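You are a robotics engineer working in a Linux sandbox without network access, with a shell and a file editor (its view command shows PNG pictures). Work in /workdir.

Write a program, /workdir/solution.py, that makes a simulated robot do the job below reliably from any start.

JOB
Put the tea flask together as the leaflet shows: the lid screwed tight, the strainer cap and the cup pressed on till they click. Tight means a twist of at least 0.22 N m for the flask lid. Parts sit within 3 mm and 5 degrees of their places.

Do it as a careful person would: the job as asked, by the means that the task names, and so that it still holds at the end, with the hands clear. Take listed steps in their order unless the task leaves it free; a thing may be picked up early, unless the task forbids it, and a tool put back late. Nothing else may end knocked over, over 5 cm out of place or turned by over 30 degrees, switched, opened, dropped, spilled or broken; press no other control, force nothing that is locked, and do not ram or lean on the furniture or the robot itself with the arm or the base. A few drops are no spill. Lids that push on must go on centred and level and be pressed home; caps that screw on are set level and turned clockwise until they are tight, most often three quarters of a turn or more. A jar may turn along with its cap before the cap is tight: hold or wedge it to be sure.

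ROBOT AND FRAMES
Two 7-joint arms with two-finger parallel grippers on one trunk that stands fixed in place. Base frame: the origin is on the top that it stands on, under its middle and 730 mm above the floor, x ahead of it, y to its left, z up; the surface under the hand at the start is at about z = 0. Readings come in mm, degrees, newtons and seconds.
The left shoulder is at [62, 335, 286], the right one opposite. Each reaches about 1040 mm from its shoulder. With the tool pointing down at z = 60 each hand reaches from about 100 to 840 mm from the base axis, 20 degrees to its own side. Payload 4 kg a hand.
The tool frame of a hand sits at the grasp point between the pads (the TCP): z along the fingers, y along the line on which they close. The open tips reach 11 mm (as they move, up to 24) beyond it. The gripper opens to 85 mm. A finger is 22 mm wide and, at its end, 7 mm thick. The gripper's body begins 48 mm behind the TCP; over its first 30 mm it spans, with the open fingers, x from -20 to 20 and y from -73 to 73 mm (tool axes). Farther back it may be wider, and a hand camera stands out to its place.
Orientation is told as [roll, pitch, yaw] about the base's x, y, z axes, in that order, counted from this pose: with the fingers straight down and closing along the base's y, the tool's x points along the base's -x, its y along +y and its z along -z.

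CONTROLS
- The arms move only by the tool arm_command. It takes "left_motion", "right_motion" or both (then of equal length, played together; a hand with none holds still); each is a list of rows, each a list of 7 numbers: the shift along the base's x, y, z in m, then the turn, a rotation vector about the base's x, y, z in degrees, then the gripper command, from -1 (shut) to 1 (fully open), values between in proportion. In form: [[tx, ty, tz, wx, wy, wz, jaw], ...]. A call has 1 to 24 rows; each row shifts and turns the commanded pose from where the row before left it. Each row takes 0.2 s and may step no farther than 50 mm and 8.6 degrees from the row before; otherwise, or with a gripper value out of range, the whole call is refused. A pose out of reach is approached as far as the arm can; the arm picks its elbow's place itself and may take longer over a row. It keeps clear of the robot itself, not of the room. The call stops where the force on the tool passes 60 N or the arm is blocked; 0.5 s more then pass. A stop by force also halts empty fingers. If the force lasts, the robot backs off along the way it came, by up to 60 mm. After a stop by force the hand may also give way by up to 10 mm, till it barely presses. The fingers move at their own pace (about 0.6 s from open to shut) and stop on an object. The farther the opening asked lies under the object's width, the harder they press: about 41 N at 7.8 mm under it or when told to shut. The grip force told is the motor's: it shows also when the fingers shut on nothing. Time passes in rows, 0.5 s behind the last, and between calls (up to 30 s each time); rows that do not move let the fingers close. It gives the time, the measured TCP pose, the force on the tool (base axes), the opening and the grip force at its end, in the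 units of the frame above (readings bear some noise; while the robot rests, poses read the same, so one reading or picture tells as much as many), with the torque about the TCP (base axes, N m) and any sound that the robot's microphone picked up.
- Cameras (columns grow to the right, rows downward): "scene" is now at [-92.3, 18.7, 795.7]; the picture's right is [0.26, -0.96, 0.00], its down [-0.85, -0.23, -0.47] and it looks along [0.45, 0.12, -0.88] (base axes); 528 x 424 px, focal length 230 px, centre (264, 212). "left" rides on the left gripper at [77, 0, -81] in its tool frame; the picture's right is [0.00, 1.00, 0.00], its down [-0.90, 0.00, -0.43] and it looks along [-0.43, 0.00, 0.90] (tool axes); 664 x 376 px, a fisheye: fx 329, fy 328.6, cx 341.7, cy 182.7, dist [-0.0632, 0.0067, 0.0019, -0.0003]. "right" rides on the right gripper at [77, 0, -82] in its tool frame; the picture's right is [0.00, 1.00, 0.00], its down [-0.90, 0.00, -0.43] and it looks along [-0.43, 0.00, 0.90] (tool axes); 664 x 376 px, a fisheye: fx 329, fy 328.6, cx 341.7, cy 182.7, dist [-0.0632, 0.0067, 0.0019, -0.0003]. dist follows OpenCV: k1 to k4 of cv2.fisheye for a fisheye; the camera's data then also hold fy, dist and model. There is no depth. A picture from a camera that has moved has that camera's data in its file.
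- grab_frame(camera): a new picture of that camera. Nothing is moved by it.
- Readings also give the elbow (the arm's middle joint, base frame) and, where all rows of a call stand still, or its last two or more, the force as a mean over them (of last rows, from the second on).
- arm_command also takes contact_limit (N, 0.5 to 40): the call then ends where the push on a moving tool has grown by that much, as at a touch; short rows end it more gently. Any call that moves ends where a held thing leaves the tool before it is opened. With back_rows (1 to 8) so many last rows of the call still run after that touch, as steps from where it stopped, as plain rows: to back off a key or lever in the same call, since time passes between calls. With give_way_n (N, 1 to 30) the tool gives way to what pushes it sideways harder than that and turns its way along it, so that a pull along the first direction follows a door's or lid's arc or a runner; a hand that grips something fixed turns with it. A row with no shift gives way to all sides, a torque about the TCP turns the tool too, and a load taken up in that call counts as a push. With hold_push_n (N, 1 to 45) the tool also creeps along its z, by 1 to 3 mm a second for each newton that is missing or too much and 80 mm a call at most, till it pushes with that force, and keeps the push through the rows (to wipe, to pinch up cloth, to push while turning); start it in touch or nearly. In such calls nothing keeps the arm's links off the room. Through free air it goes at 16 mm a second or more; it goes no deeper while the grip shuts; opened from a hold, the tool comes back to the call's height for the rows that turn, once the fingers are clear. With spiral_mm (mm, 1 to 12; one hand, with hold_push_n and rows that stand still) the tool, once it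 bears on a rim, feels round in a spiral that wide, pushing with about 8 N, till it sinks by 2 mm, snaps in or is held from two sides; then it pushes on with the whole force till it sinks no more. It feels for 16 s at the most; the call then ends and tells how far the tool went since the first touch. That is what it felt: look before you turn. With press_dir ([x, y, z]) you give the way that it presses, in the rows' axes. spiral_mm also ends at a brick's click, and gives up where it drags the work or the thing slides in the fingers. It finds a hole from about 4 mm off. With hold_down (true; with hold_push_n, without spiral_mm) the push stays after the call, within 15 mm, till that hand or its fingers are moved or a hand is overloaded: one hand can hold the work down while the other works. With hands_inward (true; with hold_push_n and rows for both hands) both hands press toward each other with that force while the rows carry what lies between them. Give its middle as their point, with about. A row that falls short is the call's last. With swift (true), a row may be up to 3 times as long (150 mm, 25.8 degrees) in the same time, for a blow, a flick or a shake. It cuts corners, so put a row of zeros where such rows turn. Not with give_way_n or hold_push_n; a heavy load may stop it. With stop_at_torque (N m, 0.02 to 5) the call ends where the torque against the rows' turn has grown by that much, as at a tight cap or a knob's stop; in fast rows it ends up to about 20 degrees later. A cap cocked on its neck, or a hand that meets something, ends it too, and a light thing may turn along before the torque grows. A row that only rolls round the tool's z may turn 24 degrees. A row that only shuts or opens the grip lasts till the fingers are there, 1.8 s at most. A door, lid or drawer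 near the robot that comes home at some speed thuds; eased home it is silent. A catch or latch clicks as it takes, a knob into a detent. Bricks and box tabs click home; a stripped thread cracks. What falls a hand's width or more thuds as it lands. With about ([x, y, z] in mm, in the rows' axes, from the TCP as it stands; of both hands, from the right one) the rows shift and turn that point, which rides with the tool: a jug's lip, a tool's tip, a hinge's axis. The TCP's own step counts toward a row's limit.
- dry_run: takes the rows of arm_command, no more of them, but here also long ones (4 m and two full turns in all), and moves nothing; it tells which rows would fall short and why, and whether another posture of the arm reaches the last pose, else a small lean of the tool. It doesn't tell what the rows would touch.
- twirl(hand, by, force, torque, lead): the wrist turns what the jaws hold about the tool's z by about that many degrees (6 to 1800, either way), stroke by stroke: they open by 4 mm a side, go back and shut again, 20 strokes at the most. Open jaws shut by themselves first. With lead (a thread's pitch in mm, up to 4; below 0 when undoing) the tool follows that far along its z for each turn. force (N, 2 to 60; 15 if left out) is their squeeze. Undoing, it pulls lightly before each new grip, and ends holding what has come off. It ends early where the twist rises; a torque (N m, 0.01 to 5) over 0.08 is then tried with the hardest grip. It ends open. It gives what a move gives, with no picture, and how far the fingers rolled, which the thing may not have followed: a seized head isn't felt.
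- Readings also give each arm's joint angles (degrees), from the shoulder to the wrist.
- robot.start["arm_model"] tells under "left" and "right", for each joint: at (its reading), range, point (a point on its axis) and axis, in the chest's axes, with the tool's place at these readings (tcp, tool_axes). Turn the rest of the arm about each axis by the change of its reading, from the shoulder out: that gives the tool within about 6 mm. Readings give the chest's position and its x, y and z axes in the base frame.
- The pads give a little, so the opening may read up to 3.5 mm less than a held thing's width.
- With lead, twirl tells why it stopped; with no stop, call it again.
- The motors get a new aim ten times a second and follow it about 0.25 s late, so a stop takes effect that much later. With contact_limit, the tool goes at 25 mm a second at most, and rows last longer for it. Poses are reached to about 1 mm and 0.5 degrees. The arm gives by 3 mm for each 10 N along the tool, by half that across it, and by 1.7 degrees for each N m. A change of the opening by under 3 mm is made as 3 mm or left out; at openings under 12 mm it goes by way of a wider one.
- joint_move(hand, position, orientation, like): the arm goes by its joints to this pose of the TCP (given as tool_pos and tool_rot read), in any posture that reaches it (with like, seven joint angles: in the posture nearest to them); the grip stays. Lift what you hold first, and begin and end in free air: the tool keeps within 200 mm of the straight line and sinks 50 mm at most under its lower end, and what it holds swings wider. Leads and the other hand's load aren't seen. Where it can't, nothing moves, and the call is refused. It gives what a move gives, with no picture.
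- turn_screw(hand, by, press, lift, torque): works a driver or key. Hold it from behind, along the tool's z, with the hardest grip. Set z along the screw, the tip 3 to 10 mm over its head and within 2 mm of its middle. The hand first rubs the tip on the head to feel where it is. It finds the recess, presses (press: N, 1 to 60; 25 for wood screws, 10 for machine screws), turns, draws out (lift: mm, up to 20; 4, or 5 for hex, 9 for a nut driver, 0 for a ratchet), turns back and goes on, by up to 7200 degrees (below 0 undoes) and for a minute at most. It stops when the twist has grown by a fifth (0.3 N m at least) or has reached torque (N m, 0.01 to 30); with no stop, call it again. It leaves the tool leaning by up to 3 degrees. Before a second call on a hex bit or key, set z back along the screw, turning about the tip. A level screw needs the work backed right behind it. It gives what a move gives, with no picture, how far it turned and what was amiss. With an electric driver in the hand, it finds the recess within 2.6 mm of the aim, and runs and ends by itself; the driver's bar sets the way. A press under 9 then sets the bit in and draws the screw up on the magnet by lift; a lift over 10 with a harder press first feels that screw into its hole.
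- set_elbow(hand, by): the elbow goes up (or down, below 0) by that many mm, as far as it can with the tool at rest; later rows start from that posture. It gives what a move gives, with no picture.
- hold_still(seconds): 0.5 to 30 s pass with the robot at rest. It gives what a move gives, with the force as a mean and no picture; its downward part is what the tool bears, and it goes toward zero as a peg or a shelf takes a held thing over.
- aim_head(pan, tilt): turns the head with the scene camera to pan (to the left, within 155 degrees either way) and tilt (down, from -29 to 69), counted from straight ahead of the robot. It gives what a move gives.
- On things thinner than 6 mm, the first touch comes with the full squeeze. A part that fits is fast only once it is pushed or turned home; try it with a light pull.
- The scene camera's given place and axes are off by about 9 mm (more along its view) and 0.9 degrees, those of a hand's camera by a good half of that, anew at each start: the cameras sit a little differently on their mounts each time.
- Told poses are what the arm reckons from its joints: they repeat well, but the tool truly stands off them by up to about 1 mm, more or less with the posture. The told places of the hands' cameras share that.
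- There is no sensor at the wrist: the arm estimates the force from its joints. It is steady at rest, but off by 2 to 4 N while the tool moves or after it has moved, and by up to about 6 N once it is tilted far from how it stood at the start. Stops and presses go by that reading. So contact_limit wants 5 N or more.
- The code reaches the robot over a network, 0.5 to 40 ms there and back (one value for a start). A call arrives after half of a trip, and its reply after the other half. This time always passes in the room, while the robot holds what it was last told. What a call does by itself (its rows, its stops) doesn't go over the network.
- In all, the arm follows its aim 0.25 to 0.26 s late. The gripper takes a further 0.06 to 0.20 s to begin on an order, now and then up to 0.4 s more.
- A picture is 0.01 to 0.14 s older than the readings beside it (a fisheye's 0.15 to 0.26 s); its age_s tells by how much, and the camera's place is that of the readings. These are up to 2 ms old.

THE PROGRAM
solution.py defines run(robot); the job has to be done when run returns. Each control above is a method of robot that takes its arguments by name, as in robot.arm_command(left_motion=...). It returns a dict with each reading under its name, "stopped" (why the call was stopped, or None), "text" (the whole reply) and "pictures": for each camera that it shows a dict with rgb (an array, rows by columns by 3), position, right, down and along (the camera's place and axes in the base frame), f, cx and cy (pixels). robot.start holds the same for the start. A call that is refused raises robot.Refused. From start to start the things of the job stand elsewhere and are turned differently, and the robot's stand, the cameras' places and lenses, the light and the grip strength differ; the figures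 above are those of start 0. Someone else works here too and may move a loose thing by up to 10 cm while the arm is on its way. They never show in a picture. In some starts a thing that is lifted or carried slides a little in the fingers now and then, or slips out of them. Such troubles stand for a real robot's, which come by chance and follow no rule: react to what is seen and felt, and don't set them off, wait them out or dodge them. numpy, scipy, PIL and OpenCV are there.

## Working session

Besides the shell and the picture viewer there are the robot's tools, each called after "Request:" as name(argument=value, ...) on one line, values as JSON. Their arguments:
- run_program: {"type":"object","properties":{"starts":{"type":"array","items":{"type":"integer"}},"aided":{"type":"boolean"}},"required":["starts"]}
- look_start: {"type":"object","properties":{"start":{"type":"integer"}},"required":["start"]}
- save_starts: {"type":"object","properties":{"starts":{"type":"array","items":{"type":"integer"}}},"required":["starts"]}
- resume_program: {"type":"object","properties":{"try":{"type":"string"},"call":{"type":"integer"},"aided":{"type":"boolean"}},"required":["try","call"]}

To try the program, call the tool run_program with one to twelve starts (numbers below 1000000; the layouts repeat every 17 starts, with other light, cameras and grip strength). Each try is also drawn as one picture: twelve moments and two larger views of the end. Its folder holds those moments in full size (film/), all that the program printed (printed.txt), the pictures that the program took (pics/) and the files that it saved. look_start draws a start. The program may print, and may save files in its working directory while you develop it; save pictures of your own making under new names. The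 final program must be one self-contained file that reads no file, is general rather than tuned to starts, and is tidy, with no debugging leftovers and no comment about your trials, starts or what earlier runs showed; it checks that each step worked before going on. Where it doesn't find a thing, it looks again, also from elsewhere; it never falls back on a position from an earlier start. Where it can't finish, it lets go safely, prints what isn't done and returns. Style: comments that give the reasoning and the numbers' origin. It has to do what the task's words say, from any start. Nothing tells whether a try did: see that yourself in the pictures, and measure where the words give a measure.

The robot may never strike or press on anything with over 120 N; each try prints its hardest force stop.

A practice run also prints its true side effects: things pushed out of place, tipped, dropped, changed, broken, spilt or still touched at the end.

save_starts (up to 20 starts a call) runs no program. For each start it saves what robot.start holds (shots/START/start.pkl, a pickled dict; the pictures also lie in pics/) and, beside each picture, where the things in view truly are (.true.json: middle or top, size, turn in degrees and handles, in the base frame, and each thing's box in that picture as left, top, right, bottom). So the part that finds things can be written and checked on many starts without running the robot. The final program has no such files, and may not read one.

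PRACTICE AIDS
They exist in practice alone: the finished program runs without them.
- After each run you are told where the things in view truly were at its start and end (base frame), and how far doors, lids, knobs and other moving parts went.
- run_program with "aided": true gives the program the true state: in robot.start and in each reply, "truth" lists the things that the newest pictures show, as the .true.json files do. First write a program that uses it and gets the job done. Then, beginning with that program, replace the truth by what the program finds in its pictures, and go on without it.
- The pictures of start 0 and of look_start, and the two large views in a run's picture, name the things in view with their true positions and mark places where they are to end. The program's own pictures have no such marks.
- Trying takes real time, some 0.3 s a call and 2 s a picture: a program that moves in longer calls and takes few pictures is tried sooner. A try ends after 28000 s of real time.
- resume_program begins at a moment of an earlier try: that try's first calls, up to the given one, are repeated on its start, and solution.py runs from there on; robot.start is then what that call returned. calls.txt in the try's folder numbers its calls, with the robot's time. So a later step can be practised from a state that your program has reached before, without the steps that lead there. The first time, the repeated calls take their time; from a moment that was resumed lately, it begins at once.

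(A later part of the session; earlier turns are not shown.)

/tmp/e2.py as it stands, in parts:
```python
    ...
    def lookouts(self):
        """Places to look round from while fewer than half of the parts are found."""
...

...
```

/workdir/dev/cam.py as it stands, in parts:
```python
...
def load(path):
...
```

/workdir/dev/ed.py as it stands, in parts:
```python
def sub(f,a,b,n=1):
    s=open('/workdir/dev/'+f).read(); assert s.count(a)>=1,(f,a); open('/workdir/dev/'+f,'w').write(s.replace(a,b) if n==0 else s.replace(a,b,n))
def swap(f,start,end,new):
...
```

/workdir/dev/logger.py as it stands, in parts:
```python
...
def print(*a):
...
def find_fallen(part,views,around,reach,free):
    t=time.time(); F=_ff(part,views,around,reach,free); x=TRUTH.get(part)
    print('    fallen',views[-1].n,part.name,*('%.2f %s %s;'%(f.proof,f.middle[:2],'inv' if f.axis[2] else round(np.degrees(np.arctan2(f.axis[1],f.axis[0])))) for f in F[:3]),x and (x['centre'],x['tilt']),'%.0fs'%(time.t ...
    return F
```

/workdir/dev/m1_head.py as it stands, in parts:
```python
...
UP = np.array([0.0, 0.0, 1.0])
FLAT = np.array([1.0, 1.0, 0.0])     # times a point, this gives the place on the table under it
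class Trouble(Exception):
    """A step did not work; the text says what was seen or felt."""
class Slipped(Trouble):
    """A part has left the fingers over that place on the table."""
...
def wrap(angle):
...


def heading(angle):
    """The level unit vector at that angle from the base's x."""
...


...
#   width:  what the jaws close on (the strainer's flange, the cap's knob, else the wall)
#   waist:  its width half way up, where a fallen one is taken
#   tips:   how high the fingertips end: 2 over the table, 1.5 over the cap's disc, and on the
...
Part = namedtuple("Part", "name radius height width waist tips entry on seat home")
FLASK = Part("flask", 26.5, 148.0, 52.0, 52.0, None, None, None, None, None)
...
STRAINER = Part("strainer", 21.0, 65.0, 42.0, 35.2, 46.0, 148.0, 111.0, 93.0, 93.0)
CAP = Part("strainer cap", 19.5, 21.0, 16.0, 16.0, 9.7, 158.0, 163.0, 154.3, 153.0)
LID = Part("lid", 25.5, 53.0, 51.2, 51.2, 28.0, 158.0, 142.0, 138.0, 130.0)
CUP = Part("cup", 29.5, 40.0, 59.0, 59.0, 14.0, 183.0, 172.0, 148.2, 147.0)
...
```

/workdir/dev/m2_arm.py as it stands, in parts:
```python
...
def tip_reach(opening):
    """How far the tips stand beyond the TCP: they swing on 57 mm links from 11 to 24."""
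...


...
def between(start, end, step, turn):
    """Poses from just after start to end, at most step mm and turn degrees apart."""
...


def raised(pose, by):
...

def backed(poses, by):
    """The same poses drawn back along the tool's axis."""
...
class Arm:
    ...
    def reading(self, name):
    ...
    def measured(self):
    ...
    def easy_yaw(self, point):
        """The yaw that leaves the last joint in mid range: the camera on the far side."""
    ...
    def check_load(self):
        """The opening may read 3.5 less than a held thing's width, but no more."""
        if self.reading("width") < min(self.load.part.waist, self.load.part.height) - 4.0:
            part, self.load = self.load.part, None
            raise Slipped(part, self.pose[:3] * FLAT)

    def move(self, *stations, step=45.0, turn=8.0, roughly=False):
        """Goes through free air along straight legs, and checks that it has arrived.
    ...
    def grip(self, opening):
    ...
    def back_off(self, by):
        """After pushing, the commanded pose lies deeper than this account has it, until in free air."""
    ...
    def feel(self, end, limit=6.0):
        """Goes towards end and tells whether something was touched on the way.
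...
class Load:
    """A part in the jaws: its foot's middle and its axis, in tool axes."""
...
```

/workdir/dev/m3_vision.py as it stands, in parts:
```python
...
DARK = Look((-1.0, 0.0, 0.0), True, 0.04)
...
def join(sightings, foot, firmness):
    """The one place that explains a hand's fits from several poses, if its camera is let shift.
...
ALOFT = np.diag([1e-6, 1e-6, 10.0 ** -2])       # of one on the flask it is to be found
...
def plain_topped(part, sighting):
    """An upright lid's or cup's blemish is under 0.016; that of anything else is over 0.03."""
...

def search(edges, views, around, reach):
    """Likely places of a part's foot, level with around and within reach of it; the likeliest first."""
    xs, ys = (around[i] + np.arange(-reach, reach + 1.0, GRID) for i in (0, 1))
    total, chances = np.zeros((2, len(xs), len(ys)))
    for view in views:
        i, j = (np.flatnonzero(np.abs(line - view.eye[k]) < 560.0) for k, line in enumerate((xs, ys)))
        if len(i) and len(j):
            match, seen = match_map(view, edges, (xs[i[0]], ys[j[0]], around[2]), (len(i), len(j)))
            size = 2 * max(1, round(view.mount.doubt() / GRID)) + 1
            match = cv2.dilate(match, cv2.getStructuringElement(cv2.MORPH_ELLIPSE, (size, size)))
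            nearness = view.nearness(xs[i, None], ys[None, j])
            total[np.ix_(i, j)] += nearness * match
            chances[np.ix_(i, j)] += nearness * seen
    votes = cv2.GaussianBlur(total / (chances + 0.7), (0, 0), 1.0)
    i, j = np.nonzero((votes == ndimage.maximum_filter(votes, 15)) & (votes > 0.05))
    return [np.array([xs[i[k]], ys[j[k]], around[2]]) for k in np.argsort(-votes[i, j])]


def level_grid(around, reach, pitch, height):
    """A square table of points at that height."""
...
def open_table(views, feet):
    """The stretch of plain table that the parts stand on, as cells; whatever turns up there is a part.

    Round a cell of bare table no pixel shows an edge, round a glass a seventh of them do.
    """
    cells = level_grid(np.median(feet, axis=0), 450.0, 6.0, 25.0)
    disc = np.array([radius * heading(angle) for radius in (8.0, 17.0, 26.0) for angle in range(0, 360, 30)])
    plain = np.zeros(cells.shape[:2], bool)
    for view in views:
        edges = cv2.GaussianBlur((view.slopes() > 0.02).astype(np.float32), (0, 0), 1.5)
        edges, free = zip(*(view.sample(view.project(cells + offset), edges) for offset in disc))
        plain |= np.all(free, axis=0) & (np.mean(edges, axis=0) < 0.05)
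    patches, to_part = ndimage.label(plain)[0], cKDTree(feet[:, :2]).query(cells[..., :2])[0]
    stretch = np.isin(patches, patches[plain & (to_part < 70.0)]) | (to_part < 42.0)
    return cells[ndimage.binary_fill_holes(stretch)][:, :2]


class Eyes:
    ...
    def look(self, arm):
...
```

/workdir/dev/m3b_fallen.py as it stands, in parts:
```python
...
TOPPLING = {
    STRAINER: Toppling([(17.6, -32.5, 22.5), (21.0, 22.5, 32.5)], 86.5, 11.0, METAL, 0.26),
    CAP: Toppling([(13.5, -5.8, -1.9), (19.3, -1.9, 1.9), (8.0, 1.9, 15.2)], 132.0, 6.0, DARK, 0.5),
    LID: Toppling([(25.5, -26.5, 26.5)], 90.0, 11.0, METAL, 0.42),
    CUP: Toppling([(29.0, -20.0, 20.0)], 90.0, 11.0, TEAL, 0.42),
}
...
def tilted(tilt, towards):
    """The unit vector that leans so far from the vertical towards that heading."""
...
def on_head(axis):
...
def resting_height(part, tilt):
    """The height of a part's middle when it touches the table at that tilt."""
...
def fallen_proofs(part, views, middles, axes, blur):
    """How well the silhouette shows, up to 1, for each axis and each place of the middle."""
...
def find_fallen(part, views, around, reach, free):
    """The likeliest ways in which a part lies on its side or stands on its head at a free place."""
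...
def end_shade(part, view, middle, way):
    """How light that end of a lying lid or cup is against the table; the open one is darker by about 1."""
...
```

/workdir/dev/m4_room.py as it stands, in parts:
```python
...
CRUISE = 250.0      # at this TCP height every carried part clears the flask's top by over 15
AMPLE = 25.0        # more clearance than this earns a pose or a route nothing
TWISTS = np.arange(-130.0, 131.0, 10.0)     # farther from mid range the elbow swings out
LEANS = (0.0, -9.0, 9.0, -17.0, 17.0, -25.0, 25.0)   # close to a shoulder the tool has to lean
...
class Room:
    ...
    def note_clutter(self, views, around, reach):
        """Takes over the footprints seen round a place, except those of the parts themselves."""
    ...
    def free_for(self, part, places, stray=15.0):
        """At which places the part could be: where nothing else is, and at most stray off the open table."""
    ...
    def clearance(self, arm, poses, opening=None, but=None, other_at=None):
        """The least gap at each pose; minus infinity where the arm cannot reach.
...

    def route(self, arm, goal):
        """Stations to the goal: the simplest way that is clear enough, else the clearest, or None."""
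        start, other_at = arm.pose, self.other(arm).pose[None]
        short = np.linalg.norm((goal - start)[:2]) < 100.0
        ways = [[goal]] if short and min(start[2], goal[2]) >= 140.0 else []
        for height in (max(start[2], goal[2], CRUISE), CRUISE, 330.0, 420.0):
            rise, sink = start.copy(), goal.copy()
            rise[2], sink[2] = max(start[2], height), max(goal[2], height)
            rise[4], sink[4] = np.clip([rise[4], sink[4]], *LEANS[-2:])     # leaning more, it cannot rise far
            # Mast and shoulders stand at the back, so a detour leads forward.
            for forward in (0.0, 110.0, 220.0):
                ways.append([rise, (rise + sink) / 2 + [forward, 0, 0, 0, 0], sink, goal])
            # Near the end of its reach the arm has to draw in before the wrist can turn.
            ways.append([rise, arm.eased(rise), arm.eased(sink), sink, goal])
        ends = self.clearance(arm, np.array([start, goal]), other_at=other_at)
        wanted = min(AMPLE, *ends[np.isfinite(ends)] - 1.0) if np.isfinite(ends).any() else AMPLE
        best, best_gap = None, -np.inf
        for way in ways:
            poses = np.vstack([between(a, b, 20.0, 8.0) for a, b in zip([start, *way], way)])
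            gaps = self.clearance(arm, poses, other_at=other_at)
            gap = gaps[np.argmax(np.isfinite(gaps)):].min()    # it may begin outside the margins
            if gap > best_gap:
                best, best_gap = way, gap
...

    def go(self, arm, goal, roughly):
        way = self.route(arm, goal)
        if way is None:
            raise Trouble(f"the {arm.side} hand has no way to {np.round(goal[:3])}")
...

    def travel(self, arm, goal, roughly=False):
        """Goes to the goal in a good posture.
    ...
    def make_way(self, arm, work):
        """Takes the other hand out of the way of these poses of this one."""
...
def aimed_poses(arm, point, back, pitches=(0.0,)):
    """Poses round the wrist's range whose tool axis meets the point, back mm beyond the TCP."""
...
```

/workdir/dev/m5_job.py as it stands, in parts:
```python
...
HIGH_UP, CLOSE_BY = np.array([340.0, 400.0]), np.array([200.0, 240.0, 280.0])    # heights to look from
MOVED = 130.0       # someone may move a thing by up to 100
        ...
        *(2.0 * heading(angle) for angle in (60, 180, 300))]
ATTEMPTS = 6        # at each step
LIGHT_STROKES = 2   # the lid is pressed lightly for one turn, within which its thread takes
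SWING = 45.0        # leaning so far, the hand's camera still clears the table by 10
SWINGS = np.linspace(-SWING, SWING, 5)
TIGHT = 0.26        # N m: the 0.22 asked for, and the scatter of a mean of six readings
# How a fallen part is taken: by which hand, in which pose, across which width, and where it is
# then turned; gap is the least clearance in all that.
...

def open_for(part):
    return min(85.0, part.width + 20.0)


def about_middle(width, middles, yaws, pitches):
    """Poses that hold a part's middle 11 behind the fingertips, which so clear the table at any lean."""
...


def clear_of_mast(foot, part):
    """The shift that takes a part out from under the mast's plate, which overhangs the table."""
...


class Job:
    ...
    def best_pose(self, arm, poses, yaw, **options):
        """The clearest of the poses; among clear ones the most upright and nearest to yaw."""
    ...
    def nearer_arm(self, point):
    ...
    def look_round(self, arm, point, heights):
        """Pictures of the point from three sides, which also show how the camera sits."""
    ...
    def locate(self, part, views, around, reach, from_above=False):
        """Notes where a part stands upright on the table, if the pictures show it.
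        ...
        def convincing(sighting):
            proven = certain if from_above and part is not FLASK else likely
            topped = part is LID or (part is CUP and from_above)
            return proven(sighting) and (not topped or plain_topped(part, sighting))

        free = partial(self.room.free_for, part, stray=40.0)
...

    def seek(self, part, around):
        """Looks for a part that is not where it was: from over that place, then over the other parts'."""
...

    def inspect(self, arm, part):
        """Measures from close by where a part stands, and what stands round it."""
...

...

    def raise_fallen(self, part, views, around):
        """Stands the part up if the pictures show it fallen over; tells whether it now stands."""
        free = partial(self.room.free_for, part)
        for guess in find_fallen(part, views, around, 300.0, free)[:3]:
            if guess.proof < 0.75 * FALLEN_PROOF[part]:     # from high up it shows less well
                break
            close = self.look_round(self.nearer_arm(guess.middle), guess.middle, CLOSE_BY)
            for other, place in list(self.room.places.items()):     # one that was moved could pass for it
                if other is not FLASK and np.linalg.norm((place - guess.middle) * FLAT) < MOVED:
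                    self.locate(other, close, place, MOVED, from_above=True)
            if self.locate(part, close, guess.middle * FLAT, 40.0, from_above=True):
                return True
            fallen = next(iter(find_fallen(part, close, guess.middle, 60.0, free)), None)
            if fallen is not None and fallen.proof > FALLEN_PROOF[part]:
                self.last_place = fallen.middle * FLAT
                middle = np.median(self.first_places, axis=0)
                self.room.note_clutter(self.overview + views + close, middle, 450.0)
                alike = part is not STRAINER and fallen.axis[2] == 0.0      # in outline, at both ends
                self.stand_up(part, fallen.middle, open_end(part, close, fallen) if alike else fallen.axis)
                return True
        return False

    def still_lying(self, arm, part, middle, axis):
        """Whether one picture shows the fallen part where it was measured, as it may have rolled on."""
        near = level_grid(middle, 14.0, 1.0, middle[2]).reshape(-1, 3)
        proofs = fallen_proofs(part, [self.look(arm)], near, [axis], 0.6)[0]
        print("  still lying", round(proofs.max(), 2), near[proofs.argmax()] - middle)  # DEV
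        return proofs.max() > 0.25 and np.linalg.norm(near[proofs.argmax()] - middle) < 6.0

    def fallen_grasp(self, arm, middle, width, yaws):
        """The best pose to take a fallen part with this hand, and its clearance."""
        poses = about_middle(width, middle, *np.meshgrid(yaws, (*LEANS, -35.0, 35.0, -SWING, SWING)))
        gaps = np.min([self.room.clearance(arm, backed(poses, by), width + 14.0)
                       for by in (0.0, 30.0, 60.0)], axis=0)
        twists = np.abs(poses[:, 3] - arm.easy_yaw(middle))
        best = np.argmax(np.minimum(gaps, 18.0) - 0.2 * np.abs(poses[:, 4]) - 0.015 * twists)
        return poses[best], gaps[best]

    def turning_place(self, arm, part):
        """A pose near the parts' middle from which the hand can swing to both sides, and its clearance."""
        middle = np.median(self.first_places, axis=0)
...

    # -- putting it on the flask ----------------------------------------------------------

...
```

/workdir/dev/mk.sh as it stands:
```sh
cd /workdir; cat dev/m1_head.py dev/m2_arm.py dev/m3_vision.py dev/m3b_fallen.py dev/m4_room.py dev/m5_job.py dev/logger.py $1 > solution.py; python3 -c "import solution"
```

```bash
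cd /workdir/dev; cat > /tmp/e1.py <<'EOF'
import sys; sys.path.insert(0,'/workdir/dev')
from ed import sub, swap
sub('m3b_fallen.py',"132.0, 6.0, DARK, 0.5)","132.0, 6.0, DARK, 0.55)")
sub('m1_head.py','''CAP = Part("strainer cap", 19.5, 21.0, 16.0, 16.0,''','''CAP = Part("strainer cap", 19.5, 21.0, 16.0, 39.0,''')
sub('m1_head.py',"#   waist:  its width half way up, where a fallen one is taken","#   waist:  its width where a fallen one is taken: half way up, or the cap's disc")
sub('m2_arm.py',"""        if self.reading("width") < min(self.load.part.waist, self.load.part.height) - 4.0:
            part, self.load = self.load.part, None
            raise Slipped(part, self.pose[:3] * FLAT)
""","""        part = self.load.part
        if self.reading("width") < min(part.width, part.waist, part.height) - 4.0:
            self.load = None
            raise Slipped(part, self.pose[:3] * FLAT)
""")
sub('m3_vision.py',"level_grid(np.median(feet, axis=0), 450.0, 6.0, 25.0)","level_grid(np.median(feet, axis=0), 600.0, 6.0, 25.0)")
sub('m3_vision.py',"""def search(edges, views, around, reach):
""","""def knob_up(sighting):
    \"\"\"Upside down the cap has the same outline, but its disc is 9.4 higher; heights are good to 2.\"\"\"
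    return join(sighting.fits, sighting.foot, ALOFT)[0][2] < 4.7


def search(edges, views, around, reach):
""")
sub('m4_room.py','''    def route(self, arm, goal):
        """Stations to the goal: the simplest way that is clear enough, else the clearest, or None."""
''','''    def route(self, arm, goal, lowest):
        """Stations to the goal: the simplest way that is clear enough, else the clearest, or None."""
''')
sub('m4_room.py',"for height in (max(start[2], goal[2], CRUISE), CRUISE, 330.0, 420.0):","for height in (max(start[2], goal[2], lowest), CRUISE, 330.0, 420.0):")
sub('m4_room.py','''    def go(self, arm, goal, roughly):
        way = self.route(arm, goal)
''','''    def go(self, arm, goal, roughly=False, lowest=CRUISE):
        way = self.route(arm, goal, lowest)
''')
sub('m5_job.py','ATTEMPTS = 6        # at each step','ATTEMPTS = 10       # at each step')
swap('m5_job.py','# How a fallen part is taken','def open_for','''# How a fallen part is taken: by which hand, in which pose, across which width, and the pose in
# which it is then turned; gap is the least clearance in all that.
Rescue = namedtuple("Rescue", "arm pose width turning gap")


''')
swap('m5_job.py','def about_middle','def clear_of_mast','''def about_middle(part, width, middles, yaws, pitches):
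    """Poses that hold a fallen part across that width, the tool's axis through its middle."""
    poses = np.column_stack([column.ravel() for column in np.broadcast_arrays(*middles.T, yaws, pitches)])
    return backed(poses, tip_reach(width) - TOPPLING[part].depth)


''')
sub('m5_job.py',"""            proven = certain if from_above and part is not FLASK else likely
            topped = part is LID or (part is CUP and from_above)
            return proven(sighting) and (not topped or plain_topped(part, sighting))
""","""            if not (certain if from_above and part is not FLASK else likely)(sighting):
                return False
            if part is LID or (part is CUP and from_above):
                return plain_topped(part, sighting)
            return knob_up(sighting) if part is CAP and from_above else True
""")
swap('m5_job.py','    def seek(self','    def inspect','''    def lookouts(self, around):
        """Places to look from for a lost part: that one, the parts' first ones, then the outskirts."""
        def by_distance(places):
            return places[np.argsort(np.linalg.norm(places - around, axis=1))]

        chosen, middle = [around], np.median(self.first_places, axis=0)
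        for place in by_distance(self.first_places):
            if np.linalg.norm(place - chosen, axis=1).min() > 120.0:
                chosen.append(place)
        cells = np.pad(self.room.open_table.data, [(0, 0), (0, 1)])
        for cell in by_distance(cells[cells[:, 0] > 0.0]):
            # A look covers 300 all round. It is taken from 200 farther in, as a wall may stand there.
            if np.linalg.norm(cell - chosen, axis=1).min() > 290.0:
                chosen.append(cell + (middle - cell) * min(1.0, 200.0 / np.linalg.norm(middle - cell)))
        return chosen

    def seek(self, part, around):
        """Looks for a part that is not where it was, and stands it up if it has fallen over."""
        if part is not FLASK:
            self.room.places.pop(part, None)
            self.last_place = around
        for point in self.lookouts(around):
            arm = next((arm for arm in self.arms if arm.load), self.nearer_arm(point))
            views = self.look_round(arm, point, HIGH_UP)
            if self.locate(part, views, point, 300.0, from_above=True):
                return
            if part in TOPPLING and self.raise_fallen(part, views, point):
                return
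        raise Trouble(f"the {part.name} is nowhere to be seen on the table")

''')
swap('m5_job.py','    def raise_fallen','    # -- putting it on the flask','''    def raise_fallen(self, part, views, around):
        """Stands the part up if the pictures show it fallen over; tells whether it now stands."""
        free = partial(self.room.free_for, part)
        for guess in find_fallen(part, views, around, 300.0, free)[:3]:
            if guess.proof < 0.75 * TOPPLING[part].proof:     # from high up it shows less well
                break
            arm = self.nearer_arm(guess.middle)
            self.room.note_clutter(self.overview + views, guess.middle, 250.0)
            close = self.look_round(arm, guess.middle, CLOSE_BY)
            for other, place in list(self.room.places.items()):     # one that was moved could pass for it
                if other is not FLASK and np.linalg.norm((place - guess.middle) * FLAT) < MOVED:
                    self.locate(other, close, place, MOVED, from_above=True)
            if self.locate(part, close, guess.middle * FLAT, 40.0, from_above=True):
                return True
            for middle, axis, proof in find_fallen(part, close, guess.middle, 60.0, free)[:1]:
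                if proof > TOPPLING[part].proof:
                    self.last_place = middle * FLAT
                    self.room.note_clutter(self.overview + views + close, middle, 500.0)
                    if part in (LID, CUP) and not on_head(axis):    # in outline their ends are alike
                        axis = max((axis, -axis), key=partial(self.look_at_end, arm, part, middle))
                    self.stand_up(part, middle, axis)
                    return True
        return False

    def look_at_end(self, arm, part, middle, way):
        """How light that end of a lying part is, seen with the camera some 150 beyond it."""
        poses = np.vstack([aimed_poses(arm, (middle + 70.0 * way) * FLAT + (height - 120.0) * UP, 120.0, LEANS)
                           for height in CLOSE_BY[:2]])
        easy, outward = arm.easy_yaw(middle), np.degrees(np.arctan2(-way[1], -way[0]))
        self.room.travel(arm, self.best_pose(arm, poses, easy + wrap(outward - easy)), roughly=True)
        shade = end_shade(part, self.look(arm), middle, way)
        print("  end", way, round(shade, 2))  # DEV
        return shade

    def still_lying(self, arm, part, middle, axis):
        """Whether one picture shows the fallen part where it was measured, as it may have rolled on."""
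        near = level_grid(middle, 14.0, 1.0, middle[2]).reshape(-1, 3)
        proofs = fallen_proofs(part, [self.look(arm)], near, [axis], 0.6)[0]
        there = proofs[np.linalg.norm(near - middle, axis=1) < 4.5].max()
        print("  still lying", round(there, 2), round(proofs.max(), 2), near[proofs.argmax()] - middle)  # DEV
        return there > max(0.25, 0.8 * proofs.max())

    def approach_gaps(self, arm, poses, width):
        return np.min([self.room.clearance(arm, backed(poses, by), width + 14.0) for by in (0, 30, 60)], axis=0)

    def swing_gaps(self, arm, part, poses):
        """The clearance of a hand that swings to both sides about a part's middle at these poses."""
        swung = (about_middle(part, part.waist, poses[:, :3], poses[:, 3], pitch) for pitch in SWINGS)
        return np.min([self.room.clearance(arm, each, part.waist + 14.0) for each in swung], axis=0)

    def turn_in_place(self, arm, part, middle, yaws):
        """The plan to turn a part where it lies."""
        turnings = np.array([[*middle, yaw, 0.0] for yaw in yaws])
        poses = about_middle(part, part.waist, middle, yaws, 0.0)
        gaps = np.minimum(self.swing_gaps(arm, part, turnings), self.approach_gaps(arm, poses, part.waist))
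        best = np.argmax(np.minimum(gaps, AMPLE) - 0.03 * np.abs(yaws - arm.easy_yaw(middle)))
        # As it turns, the part's own corners sweep out to 39 from its middle.
        gap = min(gaps[best], self.room.bare(middle[None])[0] - 39.0, AMPLE)
        return Rescue(arm, poses[best], part.waist, turnings[best], gap)

    def turn_elsewhere(self, arm, part, middle, yaws, width):
        """The plan to take a part across that width to a free place near by, and to turn it there."""
        poses = about_middle(part, width, middle, *np.meshgrid(yaws, (*LEANS, -35.0, 35.0, -SWING, SWING)))
        gaps, twists = self.approach_gaps(arm, poses, width), np.abs(poses[:, 3] - arm.easy_yaw(middle))
        grasp = np.argmax(np.minimum(gaps, 18.0) - 0.2 * np.abs(poses[:, 4]) - 0.015 * twists)
        places = level_grid(middle, 400.0, 25.0, middle[2]).reshape(-1, 3)
        bare = np.where(self.room.free_for(part, places, stray=4.3), self.room.bare(places), 0.0)
        places = sorted(places[bare >= min(55.0, bare.max())], key=lambda place: np.linalg.norm(place - middle))
        turnings = np.array([[*place, arm.easy_yaw(place) + twist, 0.0]
                             for twist in TWISTS[::2] for place in places[:150]])
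        room = self.swing_gaps(arm, part, turnings)
        best = np.argmax(np.minimum(room, AMPLE) - 0.03 * np.linalg.norm(turnings[:, :3] - middle, axis=1)
                         - 0.02 * np.abs(turnings[:, 3] - poses[grasp, 3]))
        return Rescue(arm, poses[grasp], width, turnings[best], min(gaps[grasp], room[best], 15.0))

    def plan_rescue(self, part, middle, axis):
        """The simplest plan that is clear enough, else the clearest."""
        def yaws(arm, crosswise=0.0):
            if on_head(axis):
                return arm.easy_yaw(middle) + TWISTS
            return np.degrees(np.arctan2(axis[1], axis[0])) + crosswise + np.arange(-540.0, 541.0, 180.0)

        def clearest(plans):
            return max(plans, key=lambda plan: plan.gap)

        arms = sorted(self.arms, key=lambda arm: np.linalg.norm(middle - arm.shoulder))
        plan = clearest(self.turn_in_place(arm, part, middle, yaws(arm)) for arm in arms)
        if plan.gap < 10.0:
            plan = clearest(self.turn_elsewhere(arm, part, middle, yaws(arm), part.waist) for arm in arms)
        # One that has rolled against something may still be taken by its ends.
        if plan.gap < 3.0 and part is not CAP and not on_head(axis):
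            plan = clearest([plan, *(self.turn_elsewhere(arm, part, middle, yaws(arm, 90.0), part.height)
                                     for arm in arms)])
        print("  plan", plan.arm.side, plan.pose, plan.width, plan.turning, round(plan.gap, 1))  # DEV
        if plan.gap < -10.0:     # the hand's balls are on the ample side, and a neighbour may be brushed
            raise Trouble(f"the fallen {part.name} lies where no hand can take it")
        return plan

    def grip_fallen(self, plan, part, middle, axis, origin=None):
        if not -3.5 < plan.arm.grip(0.0) - plan.width < 10.0:       # the strainer's flange adds 7
            raise Trouble(f"the hand missed the fallen {part.name}")
        position, axes = plan.arm.measured()
        foot = middle - part.height / 2 * axis
        plan.arm.load = Load(part, (foot - position) @ axes, axis @ axes, origin)

    def set_down(self, plan, middle):
        """Lowers the load by feel till its middle is there, and opens the jaws round it."""
        arm, part = plan.arm, plan.arm.load.part
        pose = about_middle(part, plan.width, middle, plan.turning[3], arm.pose[4])[0]
        if not arm.feel(raised(pose, -12.0)):
            raise Trouble(f"the {part.name} met no table")
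        arm.grip(plan.width + 14.0)
        arm.load, self.last_place = None, middle * FLAT

    def swing(self, plan, part, middle, lean, **pace):
        """Leans the hand so far, about that place of the part's middle."""
        leans = np.linspace(plan.arm.pose[4], lean, 7)
        plan.arm.move(*about_middle(part, plan.width, middle, plan.turning[3], leans), **pace)

    def surround_fallen(self, plan, part, middle, axis):
        """Brings the open jaws round a fallen part at its turning place; returns its axis there."""
        arm, pose, width, turning, _ = plan
        way = between(raised(pose, 220.0), raised(turning, 220.0), 50.0, 45.0)
        swings = about_middle(part, width, turning[:3], turning[3], SWINGS)
        self.room.make_way(arm, np.vstack([pose, way, swings]))
        self.room.travel(arm, backed(pose, 60.0))
        if not self.still_lying(arm, part, middle, axis):
            raise Trouble(f"the fallen {part.name} is no longer where it was")
        arm.grip(width + 14.0)
        arm.move(backed(pose, 45.0))
        if arm.feel(pose, 8.0):
            raise Trouble(f"the hand missed the fallen {part.name}")
        if not np.allclose(turning[:4], [*middle, pose[3]]):
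            self.grip_fallen(plan, part, middle, axis, origin=pose)
            over = about_middle(part, width, turning[:3] + 40.0 * UP, turning[3], pose[4])[0]
            self.room.go(arm, over, lowest=0.0)
            self.set_down(plan, turning[:3])
        return Rotation.from_rotvec((turning[3] - pose[3]) * UP, degrees=True).apply(axis)

    def withdraw(self, plan, part, middle):
        self.swing(plan, part, middle, 0.0)
        plan.arm.back_off(70.0)
        plan.arm.grip(85.0)

    def stand_up(self, part, middle, axis):
        """Turns a fallen part upright: from its head on to its side, and from there on to its foot.

        Each time the open jaws swing to one side round the resting part, take it and swing with
        it to the other. That leaves the cap 42 degrees short, from where it tips on by itself.
        """
        plan = self.plan_rescue(part, middle, axis)
        middle, axis = plan.turning[:3], self.surround_fallen(plan, part, middle, axis)
        if plan.width != part.waist:        # taken by its ends it could only be carried clear
            self.withdraw(plan, part, middle)
            plan = self.plan_rescue(part, middle, axis)
            if plan.width != part.waist:
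                raise Trouble(f"the fallen {part.name} is still hemmed in")
            middle, axis = plan.turning[:3], self.surround_fallen(plan, part, middle, axis)
        place, yaw, lying = middle * FLAT, plan.turning[3], TOPPLING[part].tilt
        sense = 1.0 if axis @ heading(yaw) > 0.0 else -1.0
        tilts = [180.0] * int(on_head(axis)) + [lying, max(0.0, lying - 2 * SWING)]
        for before, after in zip(tilts, tilts[1:]):
            lean = sense * min(SWING, (before - after) / 2)
            self.swing(plan, part, middle, lean)
            self.grip_fallen(plan, part, middle, tilted(sense * before, yaw))
            # So high up, the part's corners clear the table all through the turn.
            high = place + (np.hypot(part.radius, part.height / 2) + 12.0) * UP
            self.swing(plan, part, high, -lean, step=20.0, turn=5.0)
            middle = place + resting_height(part, after) * UP
            self.set_down(plan, middle)
        self.withdraw(plan, part, middle)
        self.room.places[part] = place

''')
sub('logger.py',"'inv' if f.axis[2] else","'inv' if f.axis[2]<-.9 else")
EOF
python3 /tmp/e1.py; sh mk.sh; grep -n "route(\|self.go(\|room.go(" m[45]_*.py | grep -v old; awk 'length>112{print FNR": "length": "$0}' m[1-5]_[a-nr-z]*.py m3b_fallen.py | grep -v DEV
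```

```text
m4_room.py:88:    def route(self, arm, goal, lowest):
m4_room.py:116:        way = self.route(arm, goal, lowest)
m4_room.py:131:            self.go(arm, arm.aloft(), roughly=True)
m4_room.py:134:        self.go(arm, goal, roughly)
m5_job.py:403:            self.room.go(arm, over, lowest=0.0)
```

```bash
cd /workdir && ls dev && wc -l dev/m*.py && cat dev/m1_head.py dev/m2_arm.py
```

```text
aided_eyes.py
aided_job.py
base.py
bl.py
cam.py
capz.py
collect2.py
crop.py
data.py
drop.py
ed.py
ends.py
fake.py
fdata.py
ffit.py
final.sh
fov.py
ftest.py
ftest2.py
geo.py
hook.py
logger.py
m1_head.py
m2_arm.py
m3_old.py
m3_vision.py
m3b_fallen.py
m4_old.py
m4_room.py
m5_job.py
m5_old.py
margin.py
mk.sh
mk_aided.sh
mont.py
mounts.pkl
nostr.py
occ.py
onflask.py
ot.py
ov.py
show.py
sum.sh
surv.py
t1.py
topple.py
vis.py
    65 dev/m1_head.py
   269 dev/m2_arm.py
   294 dev/m3_old.py
   446 dev/m3_vision.py
   121 dev/m3b_fallen.py
   106 dev/m4_old.py
   159 dev/m4_room.py
   646 dev/m5_job.py
   264 dev/m5_old.py
     9 dev/margin.py
    18 dev/mont.py
  2397 total
"""Puts the tea flask together in the leaflet's order: ring, strainer, cap, lid, cup.

Every part is a body of revolution of known size, so it is found, measured and checked by
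laying its circles over the hand cameras' pictures. One hand fetches a part and lowers it on
to the flask by feel. While it tightens the lid it also presses down, so that the table's
friction holds the flask against more than the twist asked for.
Lengths are in mm, angles in degrees and forces in N, all in the base frame.
"""
from collections import namedtuple
from functools import partial
from itertools import product

import cv2
import numpy as np
from scipy import ndimage
from scipy.spatial import cKDTree
from scipy.spatial.transform import Rotation

UP = np.array([0.0, 0.0, 1.0])
FLAT = np.array([1.0, 1.0, 0.0])     # times a point, this gives the place on the table under it


class Trouble(Exception):
    """A step did not work; the text says what was seen or felt."""


class Slipped(Trouble):
    """A part has left the fingers over that place on the table."""

    def __init__(self, part, place):
        super().__init__(f"the {part.name} slipped out of the fingers")
        self.place = place


def wrap(angle):
    return (angle + 180.0) % 360.0 - 180.0


def heading(angle):
    """The level unit vector at that angle from the base's x."""
    return np.array([np.cos(np.radians(angle)), np.sin(np.radians(angle)), 0.0])


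# ------------------------------------------------------------------------------------------
# The parts
# ------------------------------------------------------------------------------------------
# Sizes are the parts' own, measured on them; heights count from a part's foot.
#   radius, height: its outline
#   width:  what the jaws close on (the strainer's flange, the cap's knob, else the wall)
#   waist:  its width where a fallen one is taken: half way up, or the cap's disc
#   tips:   how high the fingertips end: 2 over the table, 1.5 over the cap's disc, and on the
#           others low enough to leave the pads a hold if the part slides by 10
#   entry:  the height of its foot where it first meets the flask if it is off centre
#   on:     under this height it has gone on and may be let go: ring and strainer stop short as
#           the fingertips meet the flask, and like the cup they drop the rest of the way
#   seat:   the height of its foot where it rests once centred, before any press or turn
#   home:   the height of its foot when it is fitted
Part = namedtuple("Part", "name radius height width waist tips entry on seat home")
FLASK = Part("flask", 26.5, 148.0, 52.0, 52.0, None, None, None, None, None)
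RING = Part("seal ring", 27.0, 10.0, 54.0, 54.0, 2.0, 148.0, 138.0, 120.0, 120.0)
STRAINER = Part("strainer", 21.0, 65.0, 42.0, 35.2, 46.0, 148.0, 111.0, 93.0, 93.0)
CAP = Part("strainer cap", 19.5, 21.0, 16.0, 39.0, 9.7, 158.0, 163.0, 154.3, 153.0)
LID = Part("lid", 25.5, 53.0, 51.2, 51.2, 28.0, 158.0, 142.0, 138.0, 130.0)
CUP = Part("cup", 29.5, 40.0, 59.0, 59.0, 14.0, 183.0, 172.0, 148.2, 147.0)
ORDER = (RING, STRAINER, CAP, LID, CUP)


# ------------------------------------------------------------------------------------------
# The arms
# ------------------------------------------------------------------------------------------
# A pose is [x, y, z, yaw, pitch]: the TCP, the turn about the vertical and the lean about the
# closing line, which so stays level. Yaw is counted on past 360 as the wrist winds up.
UPPER_ARM, FOREARM, HAND_LENGTH = 420.8, 314.4, 309.5    # from robot.start["arm_model"]
# The joints' ranges, less some degrees for the elbow's place, which the robot picks itself.
# An elbow bent by 25 degrees leaves the arm 17 short of its full stretch.
JOINT_LOW = np.array([-165.0, -115.0, -160.0, 25.0, -160.0, -110.0, -160.0])
JOINT_HIGH = np.array([165.0, 115.0, 160.0, 143.0, 160.0, 110.0, 160.0])
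FINGERS_DOWN = np.diag([-1.0, 1.0, -1.0])
Posture = namedtuple("Posture", "elbow wrist joints reachable")


def tool_axes(poses):
    """The tool's x, y and z as columns, for one pose or many."""
    return Rotation.from_euler("ZY", poses[..., 3:5], degrees=True).as_matrix() @ FINGERS_DOWN


def tip_reach(opening):
    """How far the tips stand beyond the TCP: they swing on 57 mm links from 11 to 24."""
    return 11.0 + 0.93 * (np.sqrt(57.0 ** 2 - (opening / 2 - 5.2) ** 2) - 43.0)


def hand_balls(opening):
    """The hand as balls [x, y, z, radius] in tool axes, measured with the other hand's camera."""
    half, tip, knuckle = opening / 2, tip_reach(opening), 47.0 + 0.15 * opening
    finger = [(5, half + 6, tip - 7, 7), (5, half + 7, tip - 21, 8), (7, half + 19, tip - 47, 14),
              (6, knuckle, -55, 14), (6, knuckle, -78, 14)]
    balls = [(i * x, j * y, z, r) for x, y, z, r in finger for i in (-1, 1) for j in (-1, 1)]
    balls += [(0, -16, -72, 25), (0, 16, -72, 25), (-44, 0, -102, 28),    # palm, box at the back
              (82, 0, -98, 24), (52, 0, -114, 15), (58, -26, -160, 27), (58, 26, -160, 27)]  # cameras
    balls += [(0, 0, z, 43) for z in range(-115, -320, -40)]              # wrist
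    return np.array(balls, float)


def between(start, end, step, turn):
    """Poses from just after start to end, at most step mm and turn degrees apart."""
    change = end - start
    count = max(np.linalg.norm(change[:3]) / step, np.linalg.norm(change[3:]) / turn, 1.0)
    return np.linspace(start, end, int(np.ceil(count)) + 1)[1:]


def raised(pose, by):
    return pose + np.array([0.0, 0.0, by, 0.0, 0.0])


def backed(poses, by):
    """The same poses drawn back along the tool's axis."""
    moved = np.array(poses, float)
    moved[..., :3] -= by * tool_axes(moved)[..., 2]
    return moved


class Arm:
    """One arm: its readings, its commanded pose, and what it could reach."""

    def __init__(self, link, side):
        self.link, self.side = link, side
        self.sign = 1.0 if side == "left" else -1.0
        self.shoulder = np.array([60.0, 330.0 * self.sign, 286.0])
        self.opening = self.reading("width")
        self.load = None
        self.adopt_measured_pose()

    def reading(self, name):
        return np.array(self.link.reply[f"{self.side}_{name}"], float)

    def measured(self):
        turn = Rotation.from_euler("xyz", self.reading("tool_rot"), degrees=True).as_matrix()
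        return self.reading("tool_pos"), turn @ FINGERS_DOWN

    def adopt_measured_pose(self):
        """After a stop the robot goes on from where the tool is, so this account does too."""
        position, self.axes = self.measured()
        _, pitch, yaw = self.reading("tool_rot")
        wound = self.easy_yaw(position) - self.sign * self.reading("joint angles")[6]
        self.pose = np.array([*position, wound + wrap(yaw - wound), pitch])

    def easy_yaw(self, point):
        """The yaw that leaves the last joint in mid range: the camera on the far side."""
        return 180.0 + np.degrees(np.arctan2(point[1] - self.shoulder[1], point[0] - self.shoulder[0]))

    def eased(self, pose):
        """The pose drawn in or out, and untwisted, to where the arm is at ease."""
        out = pose[:2] - self.shoulder[:2]
        out *= np.clip(np.linalg.norm(out), 260.0, 480.0) / np.linalg.norm(out)
        easy = self.easy_yaw(pose)
        yaw = np.clip(pose[3], easy - 110.0, easy + 110.0)
        return np.array([*(self.shoulder[:2] + out), pose[2], yaw, 0.0])

    def aloft(self):
        """A pose high over everything on the table, near the present one."""
        return self.eased(raised(self.pose, 400.0 - self.pose[2]))

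    def posture(self, poses):
        """How the arm stands at these poses, with the elbow at its highest and the upper arm unrolled."""
        def unit(vectors):
            return vectors / (np.linalg.norm(vectors, axis=-1, keepdims=True) + 1e-9)

        axes = tool_axes(poses)
        wrist = poses[:, :3] - HAND_LENGTH * axes[:, :, 2]
        span = np.linalg.norm(wrist - self.shoulder, axis=1, keepdims=True)
        along = (wrist - self.shoulder) / span
        hinge = unit(np.cross(UP, along))
        ahead = (UPPER_ARM ** 2 - FOREARM ** 2 + span ** 2) / (2 * span)
        rise = np.sqrt(np.maximum(UPPER_ARM ** 2 - ahead ** 2, 0.0))
        elbow = self.shoulder + ahead * along + rise * np.cross(along, hinge)
        upper, fore = unit(elbow - self.shoulder), unit(wrist - elbow)
        # The three wrist joints are the z-y-z angles from the forearm to the tool.
        turn = np.stack([np.cross(hinge, fore), hinge, fore], axis=1) @ (axes * [-1, -1, 1])
        bearing = np.arctan2(along[:, 1], along[:, 0])
        joints = np.degrees(np.stack([
            -self.sign * bearing, np.arcsin(np.cross(upper, hinge)[:, 2]), 0 * bearing,
            np.arccos(np.clip(np.sum(upper * fore, axis=1), -1, 1)),
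            self.sign * np.arctan2(turn[:, 1, 2], turn[:, 0, 2]), np.arccos(np.clip(turn[:, 2, 2], -1, 1)),
            self.sign * np.arctan2(turn[:, 2, 1], -turn[:, 2, 0])], axis=1))
        winding = poses[:, 3] - np.degrees(bearing) - 180.0
        reachable = np.all((joints > JOINT_LOW) & (joints < JOINT_HIGH), axis=1)
        return Posture(elbow, wrist, joints, reachable & (np.abs(winding) < 170.0))

    def balls(self, poses, opening):
        """Hand, load and links at these poses: centres (poses x balls x 3) and radii."""
        hand = hand_balls(opening)
        if self.load is not None:
            hand = np.vstack([hand, self.load.balls()])
        centres = poses[:, None, :3] + hand[:, :3] @ tool_axes(poses).transpose(0, 2, 1)
        elbow, wrist = self.posture(poses)[:2]
        links = [wrist + share * (elbow - wrist) for share in np.linspace(0.2, 1, 5)]
        links += [elbow + share * (self.shoulder - elbow) for share in (0.2, 0.4, 0.6)]
        return (np.concatenate([centres, np.stack(links, axis=1)], axis=1),
                np.append(hand[:, 3], [50.0] * len(links)))

    def command(self, poses, **options):
        rows, position, axes = [], self.pose[:3], self.axes
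        jaw = float(np.clip(self.opening / 42.5 - 1.0, -1.0, 1.0))
        for pose, turned in zip(poses, tool_axes(poses)):
            turn = Rotation.from_matrix(turned @ axes.T).as_rotvec(degrees=True)
            rows.append([*((pose[:3] - position) / 1000.0).tolist(), *turn.tolist(), jaw])
            position, axes = pose[:3], turned
        reply = self.link.call("arm_command", **{f"{self.side}_motion": rows}, **options)
        self.pose, self.axes = poses[-1].copy(), axes
        return reply["stopped"]

    def follow(self, poses, **options):
        """Runs through the poses; returns why it stopped early, or None."""
        for first in range(0, len(poses), 24):
            stopped = self.command(poses[first:first + 24], **options)
            if stopped:
                self.adopt_measured_pose()
                if self.load is not None and "left the tool" in stopped:
                    self.command(np.tile(self.pose, (4, 1)))     # time for empty jaws to shut
                    self.check_load()
                return stopped
        return None

    def check_load(self):
        """The opening may read 3.5 less than a held thing's width, but no more."""
        part = self.load.part
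        if self.reading("width") < min(part.width, part.waist, part.height) - 4.0:
            self.load = None
            raise Slipped(part, self.pose[:3] * FLAT)

    def move(self, *stations, step=45.0, turn=8.0, roughly=False):
        """Goes through free air along straight legs, and checks that it has arrived.

        The robot stops short of poses too near to itself; for a picture, roughly there will do.
        """
        legs = zip((self.pose, *stations), stations)
        stopped = self.follow(np.vstack([between(start, end, step, turn) for start, end in legs]))
        for _ in range(2):
            position, axes = self.measured()
            miss = np.linalg.norm(position - stations[-1][:3])
            skew = np.degrees(Rotation.from_matrix(axes @ tool_axes(stations[-1]).T).magnitude())
            if miss < 2.5 and skew < 1.5:     # poses are reached to about 1 mm and 0.5 degrees
                return
            self.adopt_measured_pose()
            if "left the tool" not in (stopped or "") and (stopped or miss > 20.0):
                break       # while a thing just let go of still touches, leaving it stops a call too
            stopped = self.follow(between(self.pose, stations[-1], step, turn))
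        self.adopt_measured_pose()
        if stopped or not roughly or miss > 80.0:
            raise Trouble(f"the {self.side} hand stayed {miss:.0f} mm short of a pose ({stopped})")

    def raise_elbow(self):
        """The elbow drifts outward over many moves, while routes are planned with it on top."""
        if np.linalg.norm(self.posture(self.pose[None]).elbow[0] - self.reading("elbow")) > 100.0:
            self.link.call("set_elbow", hand=self.side, by=200)

    def unroll(self):
        """Comes back to the same pose by the joints, in the posture that routes are planned with."""
        self.link.call("joint_move", hand=self.side, position=self.reading("tool_pos").tolist(),
                       orientation=self.reading("tool_rot").tolist(),
                       like=self.posture(self.pose[None]).joints[0].tolist())
        self.adopt_measured_pose()

    def shifted(self, by, yaw=0.0):
        return self.pose + np.array([*by, yaw, 0.0])

    def grip(self, opening):
        self.opening = opening
        self.follow(self.pose[None])
        return float(self.reading("width"))

    def push(self, force, turn=0.0, **options):
        """Pushes along the tool's axis with that force, at rest or while turning."""
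        poses = between(self.pose, self.shifted([0, 0, 0], turn), 5.0, 8.0 if abs(turn) > 20.0 else 2.0)
        return self.follow(poses if turn else np.repeat(poses, 5, axis=0), hold_push_n=force, **options)

    def back_off(self, by):
        """After pushing, the commanded pose lies deeper than this account has it, until in free air."""
        self.follow(between(self.pose, backed(self.pose, by), 15.0, 8.0))
        self.adopt_measured_pose()

    def feel(self, end, limit=6.0):
        """Goes towards end and tells whether something was touched on the way.

        At 1.5 a row the arm runs on by 2 after a touch, which adds only 6 N.
        """
        aim = end.copy()
        touched = self.follow(between(self.pose, end, 1.5, 2.0), contact_limit=limit) is not None
        if touched and np.allclose(aim[:2], self.pose[:2], atol=2.0):
            self.pose[[0, 1, 3, 4]], self.axes = aim[[0, 1, 3, 4]], tool_axes(aim)  # still on its line
        return touched


class Link:
    """The robot's controls, keeping the latest readings and all that was heard."""

    def __init__(self, robot):
        self.robot, self.reply, self.sounds = robot, robot.start, []

    def call(self, control, **arguments):
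        try:
            reply = getattr(self.robot, control)(**arguments)
        except self.robot.Refused as refusal:
            raise Trouble(f"{control} was refused: {refusal}") from None
        if "left_tool_pos" in reply:
            self.reply = reply
        self.sounds += [line for line in reply["text"].splitlines() if line.startswith("heard")]
        return reply

    def clicked(self):
        return any("snap" in sound or "click" in sound for sound in self.sounds)


class Load:
    """A part in the jaws: its foot's middle and its axis, in tool axes."""

    def __init__(self, part, foot, axis, origin=None):
        self.part, self.foot, self.axis = part, foot, axis
        self.origin = origin   # a pose of the hand in which the part rests on the table, if known
        self.bias = None       # by how much the hand's camera sees the foot off its true place

    def balls(self):
        heights = np.linspace(0.0, self.part.height, 3)
        return np.array([[*(self.foot + height * self.axis), self.part.radius] for height in heights])

    def corners(self):
        return np.array([self.foot + height * self.axis + (self.part.radius + 1.0) * heading(angle)
                         for height in (-3.0, self.part.height) for angle in range(0, 360, 20)])

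    def upright_pose(self, foot, yaw):
        """The pose that stands the part upright with its foot at that point."""
        pose = np.array([0.0, 0.0, 0.0, yaw, np.degrees(np.arctan2(self.axis[0], -self.axis[2]))])
        pose[:3] = foot - tool_axes(pose) @ self.foot
        return pose
```

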